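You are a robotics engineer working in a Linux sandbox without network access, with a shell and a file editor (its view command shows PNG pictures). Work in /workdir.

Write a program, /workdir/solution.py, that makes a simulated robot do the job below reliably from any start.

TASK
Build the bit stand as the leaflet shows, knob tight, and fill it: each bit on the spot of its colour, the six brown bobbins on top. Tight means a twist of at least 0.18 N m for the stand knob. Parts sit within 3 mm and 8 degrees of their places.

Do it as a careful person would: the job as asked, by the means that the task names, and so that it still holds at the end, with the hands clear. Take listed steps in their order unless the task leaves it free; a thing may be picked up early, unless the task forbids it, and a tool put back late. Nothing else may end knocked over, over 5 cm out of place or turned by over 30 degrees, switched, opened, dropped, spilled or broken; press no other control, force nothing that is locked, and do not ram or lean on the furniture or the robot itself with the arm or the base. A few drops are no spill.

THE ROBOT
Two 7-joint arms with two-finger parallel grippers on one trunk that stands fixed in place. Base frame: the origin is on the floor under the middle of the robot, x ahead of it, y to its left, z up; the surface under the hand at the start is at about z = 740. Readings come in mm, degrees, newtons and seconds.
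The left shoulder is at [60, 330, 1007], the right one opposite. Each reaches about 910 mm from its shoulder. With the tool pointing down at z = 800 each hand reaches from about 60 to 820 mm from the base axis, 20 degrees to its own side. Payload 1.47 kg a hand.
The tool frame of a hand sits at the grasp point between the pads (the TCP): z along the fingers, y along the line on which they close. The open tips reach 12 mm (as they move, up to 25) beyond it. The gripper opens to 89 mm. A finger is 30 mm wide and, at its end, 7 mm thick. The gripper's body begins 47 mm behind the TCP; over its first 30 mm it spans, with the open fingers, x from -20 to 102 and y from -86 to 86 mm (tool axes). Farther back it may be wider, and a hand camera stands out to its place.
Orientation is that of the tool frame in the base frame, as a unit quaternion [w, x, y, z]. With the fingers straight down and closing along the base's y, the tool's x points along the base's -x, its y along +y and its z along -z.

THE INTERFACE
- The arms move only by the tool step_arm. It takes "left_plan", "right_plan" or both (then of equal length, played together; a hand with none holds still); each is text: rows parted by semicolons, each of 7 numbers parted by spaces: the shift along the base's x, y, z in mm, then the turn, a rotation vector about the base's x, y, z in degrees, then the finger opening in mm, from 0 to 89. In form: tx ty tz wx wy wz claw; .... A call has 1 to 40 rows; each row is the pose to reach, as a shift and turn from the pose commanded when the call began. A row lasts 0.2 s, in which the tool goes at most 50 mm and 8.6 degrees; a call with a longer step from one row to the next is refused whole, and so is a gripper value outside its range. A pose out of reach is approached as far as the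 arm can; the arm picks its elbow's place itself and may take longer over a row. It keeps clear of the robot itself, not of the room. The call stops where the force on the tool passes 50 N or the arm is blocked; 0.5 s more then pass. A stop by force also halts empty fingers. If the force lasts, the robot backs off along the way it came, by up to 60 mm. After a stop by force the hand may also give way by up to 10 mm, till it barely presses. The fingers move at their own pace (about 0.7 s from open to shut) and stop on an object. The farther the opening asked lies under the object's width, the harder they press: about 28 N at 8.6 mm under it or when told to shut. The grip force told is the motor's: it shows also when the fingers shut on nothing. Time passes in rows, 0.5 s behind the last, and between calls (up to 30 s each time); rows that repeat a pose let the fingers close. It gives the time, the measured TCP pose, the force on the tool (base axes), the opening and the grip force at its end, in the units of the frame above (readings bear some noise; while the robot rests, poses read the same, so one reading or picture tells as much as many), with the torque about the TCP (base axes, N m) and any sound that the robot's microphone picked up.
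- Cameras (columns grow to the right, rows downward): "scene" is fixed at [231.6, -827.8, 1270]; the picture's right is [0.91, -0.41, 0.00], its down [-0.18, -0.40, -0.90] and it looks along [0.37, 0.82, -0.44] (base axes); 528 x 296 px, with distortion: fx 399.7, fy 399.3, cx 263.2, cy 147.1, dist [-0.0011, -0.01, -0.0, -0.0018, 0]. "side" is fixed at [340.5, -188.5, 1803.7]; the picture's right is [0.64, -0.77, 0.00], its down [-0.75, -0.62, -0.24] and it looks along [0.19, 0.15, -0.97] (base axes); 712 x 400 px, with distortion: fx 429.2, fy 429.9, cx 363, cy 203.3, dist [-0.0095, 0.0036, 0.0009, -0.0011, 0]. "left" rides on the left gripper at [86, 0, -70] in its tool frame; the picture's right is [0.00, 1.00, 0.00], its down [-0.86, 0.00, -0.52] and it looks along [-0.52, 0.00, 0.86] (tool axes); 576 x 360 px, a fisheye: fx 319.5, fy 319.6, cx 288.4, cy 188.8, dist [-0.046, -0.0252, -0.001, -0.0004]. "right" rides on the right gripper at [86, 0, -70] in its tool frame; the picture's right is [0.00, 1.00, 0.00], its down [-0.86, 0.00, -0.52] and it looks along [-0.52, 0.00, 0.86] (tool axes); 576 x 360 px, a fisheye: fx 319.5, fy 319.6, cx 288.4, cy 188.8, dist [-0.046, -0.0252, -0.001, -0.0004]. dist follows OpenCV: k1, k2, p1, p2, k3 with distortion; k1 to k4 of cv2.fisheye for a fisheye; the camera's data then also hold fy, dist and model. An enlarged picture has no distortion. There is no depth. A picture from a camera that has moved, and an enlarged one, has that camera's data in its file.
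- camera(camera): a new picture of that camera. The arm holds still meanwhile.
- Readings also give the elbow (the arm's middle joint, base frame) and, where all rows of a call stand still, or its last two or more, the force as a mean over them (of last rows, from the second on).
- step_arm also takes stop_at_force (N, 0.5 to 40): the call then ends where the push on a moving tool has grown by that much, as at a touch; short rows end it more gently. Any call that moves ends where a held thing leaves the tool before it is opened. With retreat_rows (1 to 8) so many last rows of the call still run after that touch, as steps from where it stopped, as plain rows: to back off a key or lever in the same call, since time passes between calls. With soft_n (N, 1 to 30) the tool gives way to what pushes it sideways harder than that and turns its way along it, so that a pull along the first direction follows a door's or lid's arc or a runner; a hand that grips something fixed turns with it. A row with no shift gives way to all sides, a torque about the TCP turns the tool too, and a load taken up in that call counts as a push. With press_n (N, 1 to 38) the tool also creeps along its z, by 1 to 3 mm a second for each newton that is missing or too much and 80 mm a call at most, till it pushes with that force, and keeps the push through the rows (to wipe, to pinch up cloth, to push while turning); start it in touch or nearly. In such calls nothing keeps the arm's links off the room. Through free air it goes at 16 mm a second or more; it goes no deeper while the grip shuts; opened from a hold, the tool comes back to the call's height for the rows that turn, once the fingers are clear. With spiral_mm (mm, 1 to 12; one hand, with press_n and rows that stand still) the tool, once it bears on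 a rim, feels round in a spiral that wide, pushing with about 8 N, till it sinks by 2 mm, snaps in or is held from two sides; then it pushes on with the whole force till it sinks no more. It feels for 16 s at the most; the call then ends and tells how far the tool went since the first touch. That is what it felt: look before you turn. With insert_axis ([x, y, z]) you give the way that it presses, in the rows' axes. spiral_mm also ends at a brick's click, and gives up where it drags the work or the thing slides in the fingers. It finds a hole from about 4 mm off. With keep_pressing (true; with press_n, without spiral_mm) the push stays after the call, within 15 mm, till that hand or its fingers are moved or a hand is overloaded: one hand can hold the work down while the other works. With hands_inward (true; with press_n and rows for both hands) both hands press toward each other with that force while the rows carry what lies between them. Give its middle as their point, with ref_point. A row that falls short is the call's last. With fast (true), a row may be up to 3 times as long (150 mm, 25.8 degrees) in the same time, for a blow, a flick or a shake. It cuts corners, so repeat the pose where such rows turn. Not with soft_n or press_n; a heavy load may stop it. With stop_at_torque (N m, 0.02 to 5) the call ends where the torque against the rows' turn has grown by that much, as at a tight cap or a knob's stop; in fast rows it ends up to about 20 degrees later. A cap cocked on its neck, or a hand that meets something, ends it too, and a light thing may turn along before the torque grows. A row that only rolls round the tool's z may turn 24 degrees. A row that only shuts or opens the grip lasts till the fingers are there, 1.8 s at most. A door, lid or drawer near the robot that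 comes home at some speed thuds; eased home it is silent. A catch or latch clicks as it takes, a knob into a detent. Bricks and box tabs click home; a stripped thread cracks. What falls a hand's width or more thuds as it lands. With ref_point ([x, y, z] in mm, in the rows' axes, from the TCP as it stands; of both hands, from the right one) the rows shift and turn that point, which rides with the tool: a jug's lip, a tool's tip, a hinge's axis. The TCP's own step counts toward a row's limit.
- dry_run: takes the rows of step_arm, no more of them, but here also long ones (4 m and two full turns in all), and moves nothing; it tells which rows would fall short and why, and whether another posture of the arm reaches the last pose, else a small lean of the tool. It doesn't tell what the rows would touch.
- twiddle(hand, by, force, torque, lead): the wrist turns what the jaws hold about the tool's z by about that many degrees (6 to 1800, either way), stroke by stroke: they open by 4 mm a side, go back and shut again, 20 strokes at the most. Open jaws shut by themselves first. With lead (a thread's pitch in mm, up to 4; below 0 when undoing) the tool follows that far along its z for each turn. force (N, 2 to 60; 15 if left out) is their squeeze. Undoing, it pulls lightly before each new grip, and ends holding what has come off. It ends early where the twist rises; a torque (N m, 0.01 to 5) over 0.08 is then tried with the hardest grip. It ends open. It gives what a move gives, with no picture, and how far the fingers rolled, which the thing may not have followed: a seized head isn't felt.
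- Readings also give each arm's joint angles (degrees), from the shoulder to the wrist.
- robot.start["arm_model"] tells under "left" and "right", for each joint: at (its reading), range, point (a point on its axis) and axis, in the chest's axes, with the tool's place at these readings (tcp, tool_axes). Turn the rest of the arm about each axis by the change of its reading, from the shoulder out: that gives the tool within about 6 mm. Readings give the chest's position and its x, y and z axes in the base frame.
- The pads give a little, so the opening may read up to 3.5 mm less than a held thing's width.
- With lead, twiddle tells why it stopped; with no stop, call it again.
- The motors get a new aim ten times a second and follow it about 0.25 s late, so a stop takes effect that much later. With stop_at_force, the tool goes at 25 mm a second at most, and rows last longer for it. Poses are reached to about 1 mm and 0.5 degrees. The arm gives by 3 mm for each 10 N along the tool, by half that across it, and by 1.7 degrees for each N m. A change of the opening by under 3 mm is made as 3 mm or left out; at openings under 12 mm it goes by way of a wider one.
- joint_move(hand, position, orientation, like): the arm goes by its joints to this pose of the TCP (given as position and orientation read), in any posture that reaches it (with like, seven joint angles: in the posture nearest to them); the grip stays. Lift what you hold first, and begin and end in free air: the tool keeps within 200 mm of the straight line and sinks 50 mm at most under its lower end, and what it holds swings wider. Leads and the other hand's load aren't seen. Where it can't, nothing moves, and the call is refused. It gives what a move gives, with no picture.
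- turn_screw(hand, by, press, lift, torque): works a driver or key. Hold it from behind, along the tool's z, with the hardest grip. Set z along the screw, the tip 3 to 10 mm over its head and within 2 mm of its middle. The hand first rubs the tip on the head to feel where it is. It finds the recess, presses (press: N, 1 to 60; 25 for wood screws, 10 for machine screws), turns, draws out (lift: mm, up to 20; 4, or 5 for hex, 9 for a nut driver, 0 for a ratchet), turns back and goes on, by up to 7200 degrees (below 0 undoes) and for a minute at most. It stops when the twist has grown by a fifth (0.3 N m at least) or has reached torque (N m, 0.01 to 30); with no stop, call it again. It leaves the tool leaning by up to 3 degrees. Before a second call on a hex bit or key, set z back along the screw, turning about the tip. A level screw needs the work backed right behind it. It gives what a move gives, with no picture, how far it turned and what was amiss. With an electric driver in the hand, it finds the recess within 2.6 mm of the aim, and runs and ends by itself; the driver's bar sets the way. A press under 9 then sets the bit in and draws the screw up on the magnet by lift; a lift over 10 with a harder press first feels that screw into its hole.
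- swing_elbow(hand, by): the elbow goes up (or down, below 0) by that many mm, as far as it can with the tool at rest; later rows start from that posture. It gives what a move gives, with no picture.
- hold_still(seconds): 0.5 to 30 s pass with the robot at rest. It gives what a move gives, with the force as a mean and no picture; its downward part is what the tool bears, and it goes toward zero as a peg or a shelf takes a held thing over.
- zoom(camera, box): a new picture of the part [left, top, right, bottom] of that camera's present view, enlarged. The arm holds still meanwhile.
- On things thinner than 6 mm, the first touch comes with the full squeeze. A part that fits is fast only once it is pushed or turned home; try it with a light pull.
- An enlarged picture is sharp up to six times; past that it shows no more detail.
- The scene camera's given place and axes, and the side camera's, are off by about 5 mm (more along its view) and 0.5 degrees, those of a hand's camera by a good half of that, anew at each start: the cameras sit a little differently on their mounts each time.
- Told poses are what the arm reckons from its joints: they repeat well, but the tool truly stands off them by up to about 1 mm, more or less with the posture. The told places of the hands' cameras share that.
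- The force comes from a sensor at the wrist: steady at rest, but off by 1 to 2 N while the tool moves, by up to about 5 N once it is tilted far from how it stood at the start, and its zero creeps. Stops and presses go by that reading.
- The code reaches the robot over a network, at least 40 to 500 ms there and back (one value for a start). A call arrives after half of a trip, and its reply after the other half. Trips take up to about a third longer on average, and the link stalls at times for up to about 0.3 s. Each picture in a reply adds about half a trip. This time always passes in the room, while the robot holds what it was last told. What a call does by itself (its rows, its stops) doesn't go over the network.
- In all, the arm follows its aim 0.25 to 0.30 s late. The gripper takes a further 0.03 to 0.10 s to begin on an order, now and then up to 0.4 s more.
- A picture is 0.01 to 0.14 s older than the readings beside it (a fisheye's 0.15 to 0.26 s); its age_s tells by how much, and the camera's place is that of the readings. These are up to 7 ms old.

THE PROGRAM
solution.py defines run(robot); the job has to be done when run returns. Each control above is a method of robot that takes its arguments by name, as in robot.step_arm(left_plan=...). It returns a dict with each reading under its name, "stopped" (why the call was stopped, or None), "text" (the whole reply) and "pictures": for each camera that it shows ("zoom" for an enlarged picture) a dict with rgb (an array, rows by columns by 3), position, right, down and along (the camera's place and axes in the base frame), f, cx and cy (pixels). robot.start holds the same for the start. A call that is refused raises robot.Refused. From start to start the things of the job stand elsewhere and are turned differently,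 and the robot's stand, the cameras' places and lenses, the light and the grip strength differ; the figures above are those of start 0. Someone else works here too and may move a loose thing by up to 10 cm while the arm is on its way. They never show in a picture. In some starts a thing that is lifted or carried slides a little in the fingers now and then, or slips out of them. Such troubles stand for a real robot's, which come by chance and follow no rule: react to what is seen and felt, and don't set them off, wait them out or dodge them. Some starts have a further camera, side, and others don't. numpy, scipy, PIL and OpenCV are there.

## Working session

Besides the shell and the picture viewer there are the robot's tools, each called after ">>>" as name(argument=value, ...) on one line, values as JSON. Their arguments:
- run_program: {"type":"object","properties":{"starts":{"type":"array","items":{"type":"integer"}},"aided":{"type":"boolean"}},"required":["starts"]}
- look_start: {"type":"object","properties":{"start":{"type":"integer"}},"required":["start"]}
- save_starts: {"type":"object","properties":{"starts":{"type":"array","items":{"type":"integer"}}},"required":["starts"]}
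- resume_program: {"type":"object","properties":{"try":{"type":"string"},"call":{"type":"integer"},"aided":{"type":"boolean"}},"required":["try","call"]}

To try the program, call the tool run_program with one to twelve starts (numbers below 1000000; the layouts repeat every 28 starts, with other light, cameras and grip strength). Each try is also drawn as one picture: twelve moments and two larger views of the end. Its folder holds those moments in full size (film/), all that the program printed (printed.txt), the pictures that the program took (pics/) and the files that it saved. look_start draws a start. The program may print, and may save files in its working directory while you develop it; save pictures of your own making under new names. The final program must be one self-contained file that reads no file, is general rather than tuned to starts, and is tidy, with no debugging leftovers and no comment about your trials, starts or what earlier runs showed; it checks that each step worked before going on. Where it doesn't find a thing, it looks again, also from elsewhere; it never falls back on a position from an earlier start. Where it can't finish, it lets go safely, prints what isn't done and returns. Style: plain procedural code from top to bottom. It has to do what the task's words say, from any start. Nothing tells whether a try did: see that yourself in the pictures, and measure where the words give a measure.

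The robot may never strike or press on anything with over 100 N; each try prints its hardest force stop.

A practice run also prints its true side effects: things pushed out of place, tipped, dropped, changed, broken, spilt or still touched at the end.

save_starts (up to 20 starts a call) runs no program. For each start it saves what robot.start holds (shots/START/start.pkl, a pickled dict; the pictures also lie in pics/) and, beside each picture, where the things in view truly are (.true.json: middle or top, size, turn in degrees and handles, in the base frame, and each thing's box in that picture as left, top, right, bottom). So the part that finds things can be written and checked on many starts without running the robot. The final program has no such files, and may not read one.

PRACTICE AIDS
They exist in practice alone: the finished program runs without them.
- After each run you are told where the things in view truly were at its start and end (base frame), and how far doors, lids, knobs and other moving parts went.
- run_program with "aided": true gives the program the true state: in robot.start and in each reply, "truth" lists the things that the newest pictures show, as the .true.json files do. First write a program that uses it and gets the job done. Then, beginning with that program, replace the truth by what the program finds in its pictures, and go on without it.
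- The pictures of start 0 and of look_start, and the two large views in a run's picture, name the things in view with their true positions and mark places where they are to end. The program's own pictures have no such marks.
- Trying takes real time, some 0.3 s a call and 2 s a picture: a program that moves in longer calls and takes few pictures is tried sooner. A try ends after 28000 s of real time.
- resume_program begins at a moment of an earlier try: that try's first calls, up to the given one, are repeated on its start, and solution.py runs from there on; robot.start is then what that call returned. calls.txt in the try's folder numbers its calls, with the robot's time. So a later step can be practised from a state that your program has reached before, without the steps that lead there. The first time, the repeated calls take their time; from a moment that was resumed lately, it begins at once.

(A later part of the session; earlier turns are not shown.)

View /workdir/tmp/m.png

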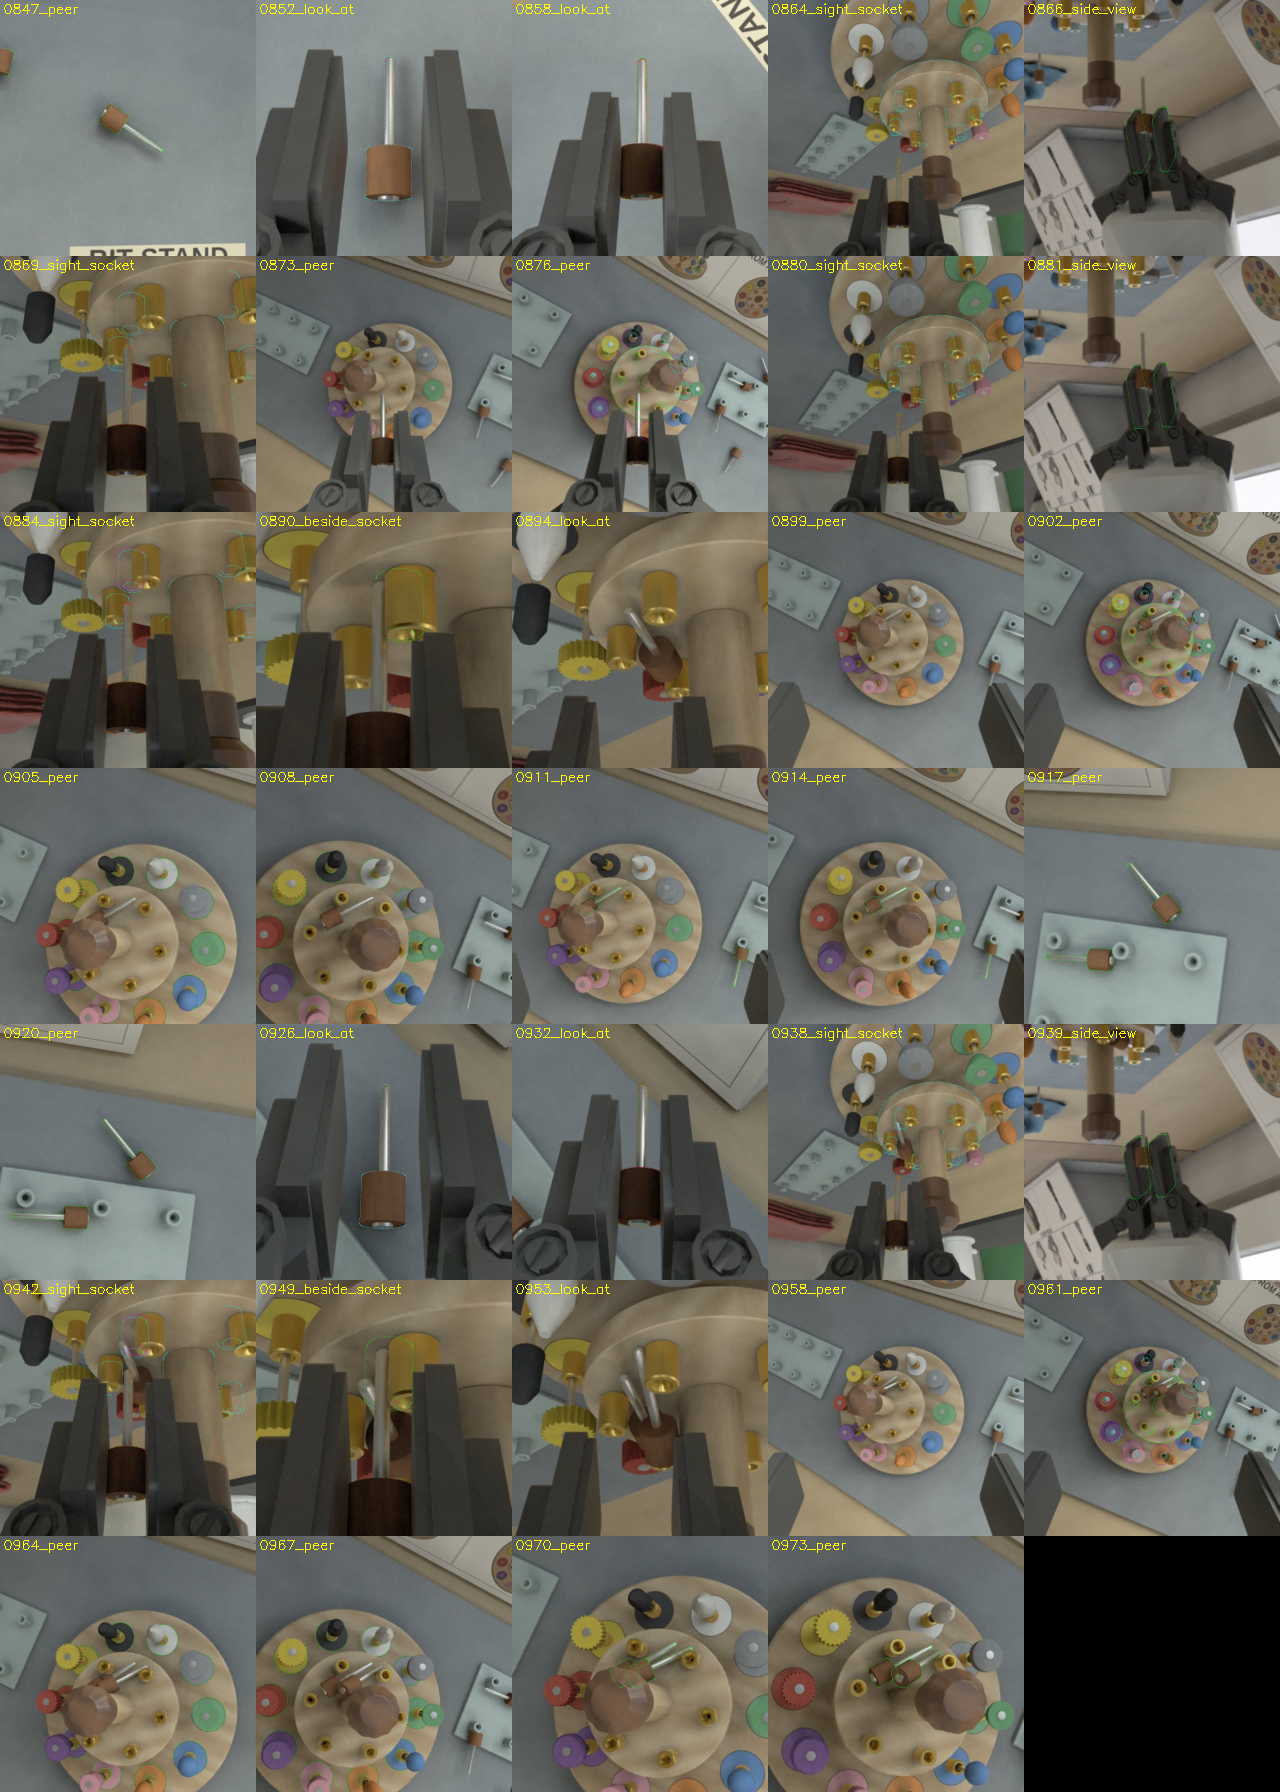

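```bash
cd /workdir && wc -l src/*.py main.py solution.py && cat src/e_scene.py
```

```text
   110 src/a_head.py
   213 src/b_arm.py
   182 src/c_eye.py
    91 src/d_models.py
   403 src/e_scene.py
   211 src/f_survey.py
   378 src/g_plan.py
   524 src/h_act.py
   183 src/i_job.py
  2295 main.py
  2281 solution.py
  6871 total


# ---------------------------------------------------------------- finding the mat, the racks, the leaflet and the base

CELL = 1.5  # of the map of the table
MAP = grid(310 + CELL * np.arange(400), -600 + CELL * np.arange(800), [0])[:, :, 0]
OVERHEAD = Record(eye=1e4 * UP, axes=np.diag([1.0, -1, -1]), f=1e4, centre=np.array([500, 500]), clear=np.ones((1000, 1000)))


def chroma(colour):
    return colour[..., [0, 2]] - colour[..., [1]]


def tint(view, colour):
    return chroma(colour) - rig.wood[view.hand]


def colours_at(views, points):
    """The tints seen at these points, from all views that show them."""
    return np.vstack([tint(view, sample(view.image, project(view, points[None])))[0, inside(view, project(view, points))]
                      for view in views])


def edge_field(image, blur):
    """Per pixel, the direction across the edge there as a complex number of twice its angle, of size 0 to 1."""
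    slope = (cv2.Sobel(image, -1, 1, 0) + 1j * cv2.Sobel(image, -1, 0, 1)) / 8
    field = np.sum(slope ** 2, -1) / (np.sum(np.abs(slope) ** 2, -1) + 0.025 ** 2)
    return cv2.GaussianBlur(np.dstack([field.real, field.imag]).astype(np.float32), (0, 0), blur)


def table_map(views, z, measure):
    """The mean over the views of a measure of their pictures, laid flat on the map at this height."""
    total, count = 0, 1e-6
    for view in views:
        pixels = project(view, MAP + z * UP)
        shown = inside(view, pixels, 8)[..., None]
        total, count = total + shown * measure(view, sample(cv2.blur(view.image, (3, 3)), pixels)), count + shown
    return total / count


def match(spectrum, cells, across, allowed=True):
    """How well and where (row, column) an outline lies best on an edge field; its cells and normals are complex numbers."""
    pattern = np.zeros(spectrum.shape, np.complex64)
    np.add.at(pattern, (np.rint(cells.imag).astype(int), np.rint(cells.real).astype(int)), across ** 2 / len(cells))
    score = np.fft.ifft2(spectrum * np.fft.fft2(pattern).conj()).real * allowed
    return score.max(), np.unravel_index(score.argmax(), score.shape)


def match_flat(views, shape, z, angles, allowed=True):
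    """The place and turn at which the shape, seen from above at this height, lies best on edges."""
    spectrum = np.fft.fft2(table_map(views, z, lambda view, image: edge_field(image, 1.2)) @ [1, 1j])
    points, normals = outline(OVERHEAD, shape, np.zeros(3), np.eye(3))
    cells, across = points @ [1j, 1, 0] / CELL, normals @ [1j, -1]
    matches = [match(spectrum, cells * phase, across * phase, allowed) for phase in np.exp(-1j * np.radians(angles))]
    best = np.argmax([score for score, _ in matches])
    return MAP[matches[best][1]] + z * UP, spin(angles[best])


def showing(views, points):
    return [view for view in views if inside(view, project(view, np.atleast_2d(points))).any()]


def showing_whole(views, point, radius):
    return [view for view in views if inside(view, project(view, point + ring(radius, 0, count=12))).all()]


def find_base(views, z, leeway):
    """Finds the base by its rim and spots, with its top near this height; their colours tell how it is turned."""
    p, R = match_flat(views, BASE_SHAPE[:10] + [(ring(BASE_RADIUS, -1, count=90), 0)], z, range(0, 36, 2))
    views = showing(views, p + BASE_SOCKETS)
    p, R, _ = fit(views, BASE_SHAPE, p, R, freedom((2, 2, leeway), (0, 0, 1.5)))
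    seen = {i: colours_at(views, p + R @ foot + ring(11, 0)) for i, foot in enumerate(BASE_SOCKETS) if views}
    seen = {i: np.median(tints, 0) for i, tints in seen.items() if len(tints) > 8}
    if len(seen) < 6:
        raise Setback("the base is not in sight")
    R = R @ spin(36 * np.argmin([sum(length(seen[i] - TINTS[SPOTS[i - k]]) for i in seen) for k in range(10)]))
    screens = [body for job in world.jobs if job.done for body in bodies(out_of(p, R, job))]
    p, R, score = fit(views, BASE_SHAPE, p, R, freedom((0.5, 0.5, 0), (0, 0, 0.5)), screens, scales=(1, 0.3))
    if score < 0.35:
        raise Setback("the base is not in sight")
    world.base = Record(p=p, R=R)


def find_slab(views, size, posts, z, angles):
    shape = [(slab(size, 0), 0)]
    p, R = match_flat(views, shape, z, angles)
    p, R, _ = fit(views, shape + sockets_shape(posts), p, R, freedom((1.5, 1.5, 0), (0, 0, angles[1] - angles[0])))
    return Record(p=p, R=R, size=size, posts=posts)


def find_leaflet(views):
    """The leaflet's foot is where the table beyond the mat turns paper white."""
    paper = table_map(views, world.table, lambda view, image: 1.0 * (tint(view, image) @ [-1, 1] > 0.17)[..., None])[..., 0] > 0.5
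    beyond = (MAP - world.mat.p) @ world.mat.R[:, 0] > MAT_SIZE[0] / 2 + 4
    patch = cv2.morphologyEx((paper & beyond).astype(np.uint8), cv2.MORPH_OPEN, np.ones((3, 5)))
    columns = np.flatnonzero(patch.sum(0) > 4)
    foot = MAP[patch.argmax(0)[columns], columns]
    world.leaflet = None
    if len(foot) > 100:
        foot = foot[np.abs(foot[:, 0] - np.median(foot[:, 0])) < 15]
        windows = np.abs(foot[:, 1] - MAP[0, :, 1:2]) < LEAFLET_SIZE[1] / 2
        middle = MAP[0, windows.sum(1) == windows.sum(1).max(), 1].mean()
        along = np.median(foot[len(foot) // 2:] - foot[:(len(foot) + 1) // 2], 0)
        p, R = np.array([np.median(foot[:, 0]), middle, world.table]), spin(azimuth(along) - 90) @ turn([0, LEAFLET_LEAN - 90, 0])
        p, R, _ = fit(views, [(slab(LEAFLET_SIZE, 0) + [LEAFLET_SIZE[0] / 2, 0, 0], 0)], p, R, freedom((2, 6, 0), (0, 0, 0.5)))
        world.leaflet = Record(p=p, R=R)


def find_furnishings(views):
    mat_top = world.base.p[2] - BASE_THICKNESS
    world.table = mat_top - MAT_THICKNESS
    world.mat = find_slab(views, MAT_SIZE, np.empty((0, 3)), mat_top, np.arange(-10, 10.1, 0.5))
    near = azimuth(world.mat.R[:, 0]) + np.arange(-12, 12.1, 1.5)
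    world.racks = [find_slab(views, size, posts, mat_top + RACK_THICKNESS, near) for size, posts in RACKS]
    find_leaflet(views)


def ground(points):
    """The height of the table, mat, rack or base under each point."""
    height = np.full(np.shape(points)[:-1], world.table)
    for top in [world.mat] + world.racks:
        height = np.where((np.abs((points - top.p) @ top.R[:, :2]) < np.array(top.size) / 2).all(-1), top.p[2], height)
    return np.where(length(flat(points - world.base.p)) < BASE_RADIUS, world.base.p[2], height)


def on_map(points):
    return ((points >= MAP[0, 0]) & (points <= MAP[-1, -1]))[..., :2].all(-1)


def behind_leaflet(points):
    if world.leaflet is None:
        return np.zeros(np.shape(points)[:-1], bool)
    local = (flat(points) - flat(world.leaflet.p)) @ world.leaflet.R
    return (local[..., 0] > 5) & (np.abs(local[..., 1]) < LEAFLET_SIZE[1] / 2 + 40)


# ---------------------------------------------------------------- finding the loose parts

TILTS = ((0, 1), (12, 10), (23, 24), (37, 24), (55, 45), (76, 72), (90, 72), (110, 72), (130, 45), (155, 18), (180, 1))
AXES = np.vstack([UP * np.cos(np.radians(tilt)) + ring(np.sin(np.radians(tilt)), 0, count=count) for tilt, count in TILTS])


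def depth_below(kind, axis):
    """How far the part reaches below its waist when its axis points this way."""
    z, radius = np.vstack(PROFILES[kind]).T
    slope = np.asarray(axis)[..., 2:]
    return np.max(radius * np.sqrt(np.maximum(1 - slope ** 2, 0)) - z * slope, -1)


def girth(kind):
    return 2 * PROFILES[kind][-1][:, 1].max()


def along_ray(view, pixel, z):
    ray = np.append((pixel - view.centre) / view.f, 1) @ view.axes
    return view.eye + np.multiply.outer((z - view.eye[2]) / ray[2], ray)


def bodies(part):
    return [placed(part, points) for points, _ in SHAPES[part.kind]]


def likeness(view, kind, colours):
    """How well (0 to 1) colours of this view suit a kind of part."""
    spread = 0.15 if kind in SEATS else 0.08 + 0.1 * length(np.subtract(TINTS[kind], TINTS["grey"]))
    darkest, lightest = SHADES.get(kind, (-1.2, 0.7))
    if kind in SEATS and length(tint(view, view.backdrop)) < 0.15:  # the bare table is of a like tint, but paler
        lightest = -0.2
    light = (colours - view.backdrop).mean(-1)
    return np.exp(-0.5 * (length(tint(view, colours) - TINTS[kind]) / spread) ** 4) * (light > darkest) * (light < lightest)


def sheen(middle, one_side, other_side):
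    """How much (0 to 1) the middle looks like a steel shank between its sides."""
    brighter = np.maximum(middle[..., 2] - np.maximum(one_side[..., 2], other_side[..., 2]), 0)
    unlike = np.sqrt(np.maximum(np.sum((middle - one_side) * (middle - other_side), -1), 0))
    return np.maximum(brighter / (brighter + 0.08), 0.6 * unlike / (unlike + 0.15))


def peaks(values, size, least):
    rows, columns = np.nonzero((values == cv2.dilate(values, np.ones((size, size)))) & (values > least))
    return np.c_[columns, rows]


def patch_hints(likes):
    """Patches of a part's colour."""
    for kind, like in likes.items():
        core = 8 if kind in SEATS else 3
        like = cv2.morphologyEx(like, cv2.MORPH_CLOSE, np.ones((1, 1) if kind == "grey" else (8, 8)))
        patch = cv2.GaussianBlur(like, (0, 0), core) - cv2.GaussianBlur(like, (0, 0), 3 * core + 3)
        yield from ((kind, pixel) for pixel in peaks(patch, 11, 0.4))


def disc_hints(image, likes):
    """Grey discs: the grey bit on its head shows nothing else."""
    spokes = grid(np.arange(-13, 14), np.arange(-13, 14)) @ [1j, 1]
    rim = (np.abs(np.abs(spokes) - girth("grey") / 2) < 0.8) * np.exp(2j * np.angle(spokes))
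    rim, disc, field = rim / np.abs(rim).sum(), np.abs(spokes) < 9, edge_field(image, 0.7)
    roundness = cv2.filter2D(field[..., 0], -1, rim.real) + cv2.filter2D(field[..., 1], -1, rim.imag)
    grey = cv2.filter2D(likes["grey"], -1, disc / disc.sum()) > 0.85
    yield from (("grey", pixel) for pixel in peaks(roundness * grey, 11, 0.35))


def shank_hints(image, likes):
    """Heads at the ends of bright thin lines."""
    ways, lines = heading(np.arange(0, 180, 6))[:, :2], []
    for x, y in ways:
        shifts = [np.array([[1, 0, k * y], [0, 1, -k * x]]) for k in (-3, 3)]
        sides = [cv2.warpAffine(image, shift, image.shape[1::-1], borderMode=cv2.BORDER_REPLICATE) for shift in shifts]
        stroke = cv2.line(np.zeros((27, 27), np.float32), *((round(13 + k * x), round(13 + k * y)) for k in (-12, 12)), 1)
        lines.append(cv2.filter2D(sheen(image, *sides), -1, stroke / stroke.sum()))
    lines = np.array(lines)
    for column, row in peaks(lines.max(0), 13, 0.45):
        for side in (-1, 1):
            path = [column, row] + side * np.outer(np.arange(17, 25), ways[lines[:, row, column].argmax()])
            yield from ((kind, path.mean(0)) for kind in HEADS if sample(likes[kind], path[None]).mean() > 0.5)


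def hints(view):
    """Kinds and pixels of possible parts, from the picture scaled to a pixel per mm."""
    scale = length(along_ray(view, view.centre, world.table + 15) - view.eye) / view.f
    image = cv2.resize(view.image, None, fx=scale, fy=scale, interpolation=cv2.INTER_AREA)
    likes = {kind: likeness(view, kind, image).astype(np.float32) for kind in TINTS}
    found = [*patch_hints(likes), *disc_hints(image, likes), *shank_hints(image, likes)]
    return [(kind, (pixel + 0.5) / scale - 0.5) for kind, pixel in found]


def shank_sheen(view, kind, waists, axes):
    """For rows of poses of a bit, the mean sheen along its shank; a neutral 0.3 where that is out of sight."""
    heights = np.r_[-8, -4, np.linspace(3, HEADS[kind][0][0] - 2, 10)] - WAIST[kind]
    line = waists[:, None] + heights[:, None] * axes[:, None]
    across = np.cross(axes, unit(view.eye - waists))
    pixels = [project(view, line + k * unit(across)[:, None]) for k in (0, -3, 3)]
    facing = np.sum(axes * unit(view.eye - waists), 1, keepdims=True)
    bare = (heights[-1] + 2 - heights) * length(across)[:, None] > facing * girth(kind) / 2
    marks = np.where(bare & inside(view, pixels[0]), sheen(*(sample(view.image, row) for row in pixels)), 0.3)
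    return marks[:, 2:].mean(1) * (1 - 0.7 * marks[:, :2].min(1) ** 2)


def credit(view, kind, waists, axes):
    """For rows of poses, how well (0 to 1) the view bears them out: the part's colour just inside its rim, another outside."""
    z, radius = np.vstack(PROFILES[kind][kind in HEADS:]).T
    sight = frame(waists - view.eye)
    around = (sight @ ring(1, 0, count=16).T).transpose(0, 2, 1)
    slope = np.sum(around * axes[:, None], -1, keepdims=True)
    k = np.argmax(z * slope + radius * np.sqrt(np.maximum(1 - slope ** 2, 0)), -1)[..., None]
    rim = z[k] * axes[:, None] + radius[k] * unit(around - slope * axes[:, None])
    rim, around = (np.hstack([v, (v + np.roll(v, 1, 1)) / 2]) for v in (rim, around))
    pixels = [project(view, waists[:, None] + rim + step * around) for step in (-1.6, 1.6)]
    inner, outer = (sample(view.image, row) for row in pixels)
    contrast = length(inner - outer)
    marks = (0.15 + 0.85 * likeness(view, kind, inner)) * contrast / (contrast + 0.15)
    marks *= 1 - 0.5 * likeness(view, kind, outer) * (kind != "grey")
    head = np.where(inside(view, pixels[1]), marks, 0.25).mean(1)
    return np.sqrt(head * (0.15 + 0.85 * shank_sheen(view, kind, waists, axes))) if kind in HEADS else head


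def floors_at(view, pixel):
    """The heights on which a part at this pixel could rest."""
    tier_top = world.base.p[2] + SEATS["tier"] + TIER_SOCKETS[0, 2]
    off_axis = length(flat(along_ray(view, pixel, tier_top + 7) - world.base.p)) if job_of("tier").done else np.inf
    return [ground(along_ray(view, pixel, world.table + 20))] * int(off_axis > 38) + [tier_top] * int(off_axis < 65)


def best_poses(views, kind, pixel, floor):
    """The likeliest way in which a part could rest near this pixel of the first view, and others of much the same outline."""
    slant = np.abs(AXES[:, 2])
    odds = np.where((slant < 0.4) | (slant == 1) | (kind == "spacer"), 1, 0.8)
    waists, axes = along_ray(views[0], pixel, floor + depth_below(kind, AXES)) + 4 * flat(AXES) * (kind == "knob"), AXES
    for final in (False, True):
        score = np.mean([credit(view, kind, waists, axes) for view in views], 0) * odds
        if not final:
            chosen = np.r_[np.argsort(-score)[:10], np.argsort(-score * (slant > 0.6))[:6 * (kind in SEATS)], 0, -1]
            shifts = np.vstack([0 * UP, ring(0.09 * girth(kind), 0, count=8), ring(0.2 * girth(kind), 0, count=14)])
            waists = (waists[chosen, None] + shifts).reshape(-1, 3)
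            axes, odds = (np.repeat(v[chosen], len(shifts), 0) for v in (axes, odds))
    along = axes @ axes[score.argmax()]
    rivals = [np.abs(along) < 0.6] * (kind in SEATS) + [along < 0] * (kind == "knob")
    best = [np.argmax(score * among) for among in [True] + rivals]
    return [Record(kind=kind, p=waists[i], R=frame(axes[i]), score=score[i]) for i in best]


def tilting(part, angle):
    """A part's freedom to tilt; the tier's turn about its axis counts as well."""
    return freedom(turns=(angle, angle, angle * (part.kind == "tier")), axes=part.R)


def across_sight(view, part, shift, tilt, depth=0):
    """A part's freedom to shift across the line of sight, to tilt, and to shift along that line."""
    return np.vstack([freedom((shift, shift, depth), axes=frame(part.p - view.eye)), tilting(part, tilt)])


def refit(views, part, ways, screens=(), shape=None):
    """The part's pose from these views, near the given one."""
    facing = unit(np.mean([view.eye for view in views], 0) - part.p) @ part.R[:, 2]
    faces = [(height, radius) for side, height, radius in FACES.get(part.kind, []) if side * facing > 0.4]
    rings = [(ring(radius, height - WAIST[part.kind]), 4 + i) for i, (height, radius) in enumerate(faces)]
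    p, R, score = fit(views, (shape or SHAPES[part.kind]) + rings, part.p, part.R, ways, screens)
    return Record(kind=part.kind, p=p, R=R, score=score)


def same_place(one, another):
    """Whether two guesses claim the same head or the same shank."""
    middles = [placed(part, PROFILES[part.kind][0][:, 0].mean() * UP) for part in (one, another)]
    reach = 0.35 * (girth(one.kind) + girth(another.kind))
    return length(flat(one.p - another.p)) < reach or (
        length(flat(middles[0] - middles[1])) < 14 and abs(np.cross(one.R[:, 2], another.R[:, 2])[2]) < 0.15
        and abs(np.cross(one.R[:, 2], middles[0] - middles[1])[2]) < 3 and one.R[:, 2] @ another.R[:, 2] < 0)


def tier_guesses(view):
    """For every tilt against the line of sight, the pose of the tier in which its outline lies best on the view's edges."""
    scale = length(along_ray(view, view.centre, world.table) - view.eye) / view.f / 2
    field = edge_field(cv2.resize(view.image, None, fx=scale, fy=scale, interpolation=cv2.INTER_AREA), 1) @ [1, 1j]
    spectrum = np.fft.fft2(field.astype(np.complex64), [32 * (side // 32 + 2) for side in field.shape])
    (disc, _), hub = SHAPES["tier"][:2]
    for tilt in range(0, 181, 12):
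        R = turn([0, tilt, 0])
        points, normals = outline(OVERHEAD, [(disc, 1 if tilt < 90 else 3), hub], np.zeros(3), R)
        score, cell, size, phase = max(
            ((*match(spectrum, points @ [1, -1j, 0] * size * phase, normals @ [1, 1j] * phase), size, phase)
             for size in (0.52, 0.57, 0.63) for phase in np.exp(2j * np.pi * np.arange(30) / 30)), key=lambda entry: entry[0])
        pixel = (np.flip(cell) + 0.5) / scale - 0.5
        ray = np.append(pixel - view.centre, view.f) @ view.axes
        R = frame(ray, [phase.real, phase.imag, 0] @ view.axes) @ OVERHEAD.axes @ R
        p = view.eye + ray * scale / size
        if length(flat(p - world.base.p)) > BASE_RADIUS:
            p = along_ray(view, pixel, ground(p) + depth_below("tier", R[:, 2]))
        yield Record(kind="tier", p=p, R=R, score=score, view=view)


def measure_tier(views, guess, depth, angles=range(0, 60, 12)):
    """The tier's pose near a guess from one of these views, which may be this far off along the line of sight."""
    views = [guess.view] + [view for view in showing(views, guess.p) if view.hand == guess.view.hand and view is not guess.view]
    ways = across_sight(guess.view, guess, 4, 5, depth)
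    tier = max((refit(views, changed(guess, R=guess.R @ spin(angle)), ways) for angle in angles), key=lambda tier: tier.score)
    tier = refit(views, tier, across_sight(guess.view, tier, 3, 4, 2))
    above_table = tier.p[2] - depth_below("tier", tier.R[:, 2]) > world.table - 12
    return changed(tier, score=(tier.score + 0.15) * above_table, view=guess.view)


def find_tier(views):
    """The tier is looked for flat and off the base, by the rim of its disc; after a setback, also in any other pose."""
    p, R = match_flat(views, [(ring(45, 0, count=90), 0)], world.table + 18, [0], length(flat(MAP - world.base.p)) > 110)
    found = [measure_tier(views, Record(kind="tier", p=p + (WAIST["tier"] - 11) * UP, R=R, view=view), 3)
             for view in showing(views, p)[:1]]
    if job_of("tier").setbacks and not any(tier.score > 0.75 for tier in found):
        guesses = sorted((guess for view in views for guess in tier_guesses(view)), key=lambda guess: -guess.score)
        fits = [measure_tier(views, guess, 7, [0]) for guess in guesses[:16 + 3 * len(views)]]
        tier = measure_tier(views, max(fits, key=lambda tier: tier.score), 3)
        found += [tier] * int(tier.score > 0.58)
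    return [Record(kind="tier", p=tier.p, R=tier.R, score=tier.score) for tier in found]


def mean_credit(views, part):
    return np.mean([credit(view, part.kind, part.p[None], part.R[None, :, 2]) for view in views])


def wholeness(views, part):
    """How well (0 to 1) the part's outline lies on edges all the way round."""
    traces = [(view, *outline(view, SHAPES[part.kind], part.p, part.R)) for view in views]
    clarity = np.concatenate([edge_profiles(*trace, 1).max(1) for trace in traces if len(trace[1])] or [[0]])
    return np.exp(np.log(clarity + 0.05).mean())


def on_stand(part):
    return length(flat(part.p - world.base.p)) < BASE_RADIUS


def certainty(views, part):
    """How sure (0 to 1) a fitted guess is. A grey head has the mat's colour, so it takes an unbroken outline to tell one.
    The green bit's shank looks dull and the pink head faint against wood; but off the stand nothing else has their colours."""
    looks = mean_credit(views, part)
    if part.kind == "grey":
        return min(wholeness(views, part), looks + 0.12) + 0.03
    return np.sqrt(part.score * looks) + 0.1 * (part.kind in ("green", "pink") and not on_stand(part))


def explained(view, kind, pixel):
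    """Whether this pixel shows a part of this kind that is fitted already."""
    return any(covers(hull(view, bodies(part)[-1]), pixel[None])[0] for part in fitted() if part.kind == kind)


def detect(views, kinds):
    """The parts of these kinds that the views show, the surest first."""
    guesses = []
    for view in views:
        for kind, pixel in hints(view):
            if kind not in kinds or not inside(view, pixel, 8) or explained(view, kind, pixel):
                continue
            for floor in floors_at(view, pixel):
                point = along_ray(view, pixel, floor + 7)
                if on_map(point) and not behind_leaflet(point):
                    seeing = [view] + [v for v in showing_whole(views, point, 18) if v is not view and v.hand == view.hand]
                    guesses += [(guess, seeing) for guess in best_poses(seeing, kind, pixel, floor)]
    parts = find_tier(views) if "tier" in kinds and views else []
    for guess, seeing in sorted(guesses, key=lambda entry: -entry[0].score):
        if guess.score > 0.3 and not any(same_place(part, guess) and part.score > 0.65 and part.kind in HEADS for part in parts):
            shift, tilt = (2.5, 10) if guess.kind in SEATS else (1.5, 6)
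            part = refit(seeing, guess, across_sight(seeing[0], guess, shift, tilt, 4 * (len(seeing) > 1)))
            parts.append(changed(part, score=certainty(seeing, part)))
    parts.sort(key=lambda part: -part.score)
    return [part for i, part in enumerate(parts) if part.score > 0.45 and not any(same_place(part, surer) for surer in parts[:i])]
```

```bash
cd /workdir && cat src/f_survey.py
```

```text
# ---------------------------------------------------------------- looking around

SURVEY = [(x, y) for xs, y in (((510, 730), -350), ((730, 510), -120), ((510, 730), 110), ((730, 510), 340)) for x in xs]
OUTSKIRTS = [(400, -500), (620, -540), (380, -260), (380, -40), (380, 200), (400, 440), (620, 520)]


def peer(hand, target, span, aside=0.0, back=0.0):
    """A picture of the target from above, or from as near to that as the arm gets."""
    outward = unit(flat(target - shoulder(hand)))
    eye = at_height(target, 1085) + aside * np.cross(UP, outward) - back * outward
    choices = sorted(grid([0, 50, -50, 100, -100, 160, 230], [0, 60, -60, 120, -120]).reshape(-1, 2), key=length)
    p, R = map(np.array, zip(*[camera_pose(eye - retreat * outward, target, spin(roll) @ outward) for retreat, roll in choices]))
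    p[:, 2] = np.maximum(p[:, 2], CRUISE)
    for i in np.flatnonzero(postures(hand, p, R)[1] > 12)[:1]:
        travel(hand, p[i], R[i])
        return look(hand, target, span)
    raise Setback("a place is out of sight")


def hand_for_view(point):
    """The hand that holds something; else the one on the side of this point, opened wide."""
    if rig.grip:
        return rig.grip.hand
    return open_wide("left" if point[1] > -10 else "right")


def open_wide(hand):
    if rig.claw[hand] < 80:
        rise(hand)
        set_claw(hand, 89)
    return hand


def overview(places, shift=(0, 0)):
    views = []
    for place in places:
        target = at_height(np.r_[np.add(place, shift), 0], TABLE + 10)
        try:
            views.append(peer(hand_for_view(target), target, 285))
        except Setback as setback:
            print("skipping a view:", setback)
    return views


def stereo(target, span):
    hand = hand_for_view(target)
    return [peer(hand, target, span, aside + world.chance.normal(0, 25 * world.doubt), 25) for aside in (-70, 70)]


def calibrate_on_fingers(hand):
    """Finds how the camera sits from its pictures of the fingers; gives (view, points on the fingers, their pixels)."""
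    peer(hand, np.array([520, 0.7 * shoulder(hand)[1], TABLE]), 100)
    marks = []
    for width in (24, 60):
        set_claw(hand, width)
        view = look(hand, placed(Record(p=pose(hand)[0], R=pose(hand)[1]), 8 * UP), width + 45)
        view.clear[:] = 1
        shape, p, R = finger_shape(opening(hand)), view.tcp, view.tool
        if not marks:
            p, R, _ = fit([view], shape, p, R, freedom((4, 4, 4), axes=R))
        p, R, score = fit([view], shape, p, R, freedom((1, 1, 1), (0.4, 0.4, 0.4), R))
        if score < 0.25:
            raise Setback(f"the {hand} camera does not show its fingers")
        points = grid([-15, 15], [-width / 2, width / 2], [-10, 22]).reshape(-1, 3)
        marks.append((view, view.tcp + points @ view.tool.T, project(view, p + points @ R.T)))
        if len(marks) == 1:
            rig.offset[hand] = np.r_[(view.eye - p) @ R - CAMERA_AT, turn_between(CAMERA_AXES, R.T @ view.axes.T)]
    return marks


def calibrate_on_base(hand, finger_marks):
    """Refines how the camera sits with pictures of the base at three rolls of the wrist, and learns the wood's colour."""
    base, marks = world.base, []
    R = frame(0.4 * unit(flat(base.p - shoulder(hand))) - UP, UP)
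    open_wide(hand)
    for roll in (0, 110, -110):
        travel(hand, base.p - 225 * R[:, 2], R @ spin(roll))
        view = look(hand, base.p, 180)
        seen = fit([view], BASE_SHAPE, base.p, base.R, freedom((6, 6, 2)))[0]
        seen, turned, score = fit([view], BASE_SHAPE, seen, base.R, freedom((2, 2, 2), (0.3, 0.3, 0.7)))
        if score < 0.4:
            raise Setback("the base is not where it was")
        marks.append((view, project(view, seen + BASE_SOCKETS @ turned.T)))

    def misses(x):
        sockets = base.p + x[6:9] + BASE_SOCKETS @ (base.R @ spin(x[9])).T
        on_base = [project(mounted(view, x[:6]), sockets) - pixels for view, pixels in marks]
        on_fingers = [0.5 * (project(mounted(view, x[:6]), points) - pixels) for view, points, pixels in finger_marks]
        return np.vstack(on_base + on_fingers).ravel()
    solution = least_squares(misses, np.r_[rig.offset[hand], np.zeros(4)])
    if np.sqrt(np.mean(solution.fun ** 2)) > 1.5:
        raise Setback(f"the {hand} camera's pictures do not agree")
    rig.offset[hand] = solution.x[:6]
    rig.wood[hand] = rig.wood[hand] + np.median(colours_at([mounted(view) for view, _ in marks], base.p + ring(35, 0)), 0)
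    return base.p[2] + solution.x[8]


def get_bearings():
    """Calibrates both hand cameras and maps the table."""
    finger_marks = {hand: calibrate_on_fingers(hand) for hand in HANDS}
    views = overview(SURVEY, world.chance.normal(0, 40 * world.doubt, 2))
    find_base(views, TABLE + MAT_THICKNESS + BASE_THICKNESS, 3)
    top = np.mean([calibrate_on_base(hand, finger_marks[hand]) for hand in reversed(HANDS)])
    find_base(stereo(world.base.p, 320), top, 3)
    views = [mounted(view) for view in views]
    find_base(views, (top + world.base.p[2]) / 2, 0)
    find_furnishings(views)
    take_stock(views)


def job_of(kind):
    return next(job for job in world.jobs if job.kind == kind)


def seat_of(job):
    """The job's part as it is to sit on the stand, with its pose in the frame of the robot."""
    return out_of(world.base.p, world.base.R, job)


def fitted():
    return [seat_of(job) for job in world.jobs if job.done]


def turn_tier(R):
    """Notes how the tier is turned on the base; the bobbins' seats turn with it."""
    change = spin(wrap(azimuth(R[:, 0]) - azimuth(seat_of(job_of("tier")).R[:, 0]), 60))
    for job in world.jobs:
        if job.kind in ("tier", "brown"):
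            job.p, job.R = change @ job.p, change @ job.R


def find_stand():
    """Finds the base anew around its last place, or else anywhere on the table; gives the views that show it."""
    top = world.base.p[2]
    try:
        views = stereo(world.base.p, 320)
        find_base(views, top, 3)
    except Setback:
        views = overview(SURVEY, world.chance.normal(0, 30, 2))
        find_base(views, top, 3)
    if abs(world.base.p[2] - top) < 4:  # it stands as high as it did
        find_base(views, top, 0)
    if job_of("tier").done:
        above_it = [body for part in fitted() if part.step > job_of("tier").step for body in bodies(part)]
        tier = refit(views, seat_of(job_of("tier")), freedom((0.5, 0.5, 0.5), (0, 0, 10)), above_it)
        if tier.score > 0.45:
            turn_tier(tier.R)
    world.stand_known = True
    return views


def settle(part):
    """Corrects the height of a part that is about on the ground."""
    z, radius = np.vstack(PROFILES[part.kind]).T
    core = placed(part, np.outer(z, UP))
    gap = np.min(core[:, 2] - radius * length(flat(part.R[:, 2])) - ground(core))
    part.p = part.p - UP * gap * (-7 < gap < 3)


def take_stock(views):
    """Notes the loose parts that these views show; trusts a guess less at a place where it has failed before."""
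    wanted, spots = {job.kind for job in world.jobs if not job.done}, placed(world.base, BASE_SOCKETS + 5 * UP)
    seen = [part for part in detect(views, wanted) if length(part.p - spots).min() > 9
            and not any(same_place(part, done) for done in fitted() if done.kind == part.kind)]
    for part in seen:
        settle(part)
        part.trust = part.score - 0.04 * sum(kind == part.kind and length(flat(part.p - p)) < 10 for kind, p in world.misses)
    unseen = [part for part in world.parts
              if not showing_whole(views, part.p, 25) and not any(same_place(part, new) for new in seen)]
    world.parts = sorted(seen + unseen, key=lambda part: -part.trust)
    return sorted(seen, key=lambda part: -part.trust)


def loose_parts():
    """The surest guesses, as many of each kind as are neither fitted nor held."""
    left = [job.kind for job in world.jobs if not job.done]
    counts = {kind: left.count(kind) - bool(rig.grip and rig.grip.kind == kind) for kind in left}
    return [part for kind, count in counts.items() for part in [part for part in world.parts if part.kind == kind][:count]]


def forget(part):
    world.parts = [known for known in world.parts if known is not part]


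def locate(kind):
    """Finds a loose part of this kind and measures its pose; searches ever wider if it is not where it was."""
    searches, tries = [(SURVEY, 40), (OUTSKIRTS, 20)], 0
    while True:
        least = (0.54 if len(searches) == 2 else 0.51) - 0.03 * world.doubt
        guess = next((part for part in loose_parts() if part.kind == kind and (part.trust > least or len(searches) < 2)), None)
        if guess and tries < 4 and (world.last_seen is None or length(flat(guess.p - world.last_seen)) < 50):
            world.last_seen, tries = None, tries + 1
            span = 280 if kind == "tier" and guess.R[2, 2] < 0.9 else 150
            for part in take_stock(stereo(guess.p - 10 * flat(guess.R[:, 2]), span)):
                if part.kind == kind and part.score > least and length(flat(part.p - guess.p)) < 40:
                    world.parts.sort(key=lambda known: known is not part)
                    return part
            forget(guess)
            world.misses.append((kind, guess.p))
            if guess.trust > 0.58:
                world.last_seen = guess.p
        elif world.last_seen is not None:
            around, world.last_seen = world.last_seen, None
            take_stock(stereo(at_height(around, world.table), 290))
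        elif searches:
            (places, scatter), tries = searches.pop(0), 0
            take_stock(overview(places, world.chance.normal(0, scatter, 2)))
        else:
            raise Setback(f"no loose {kind} part is in sight")
```

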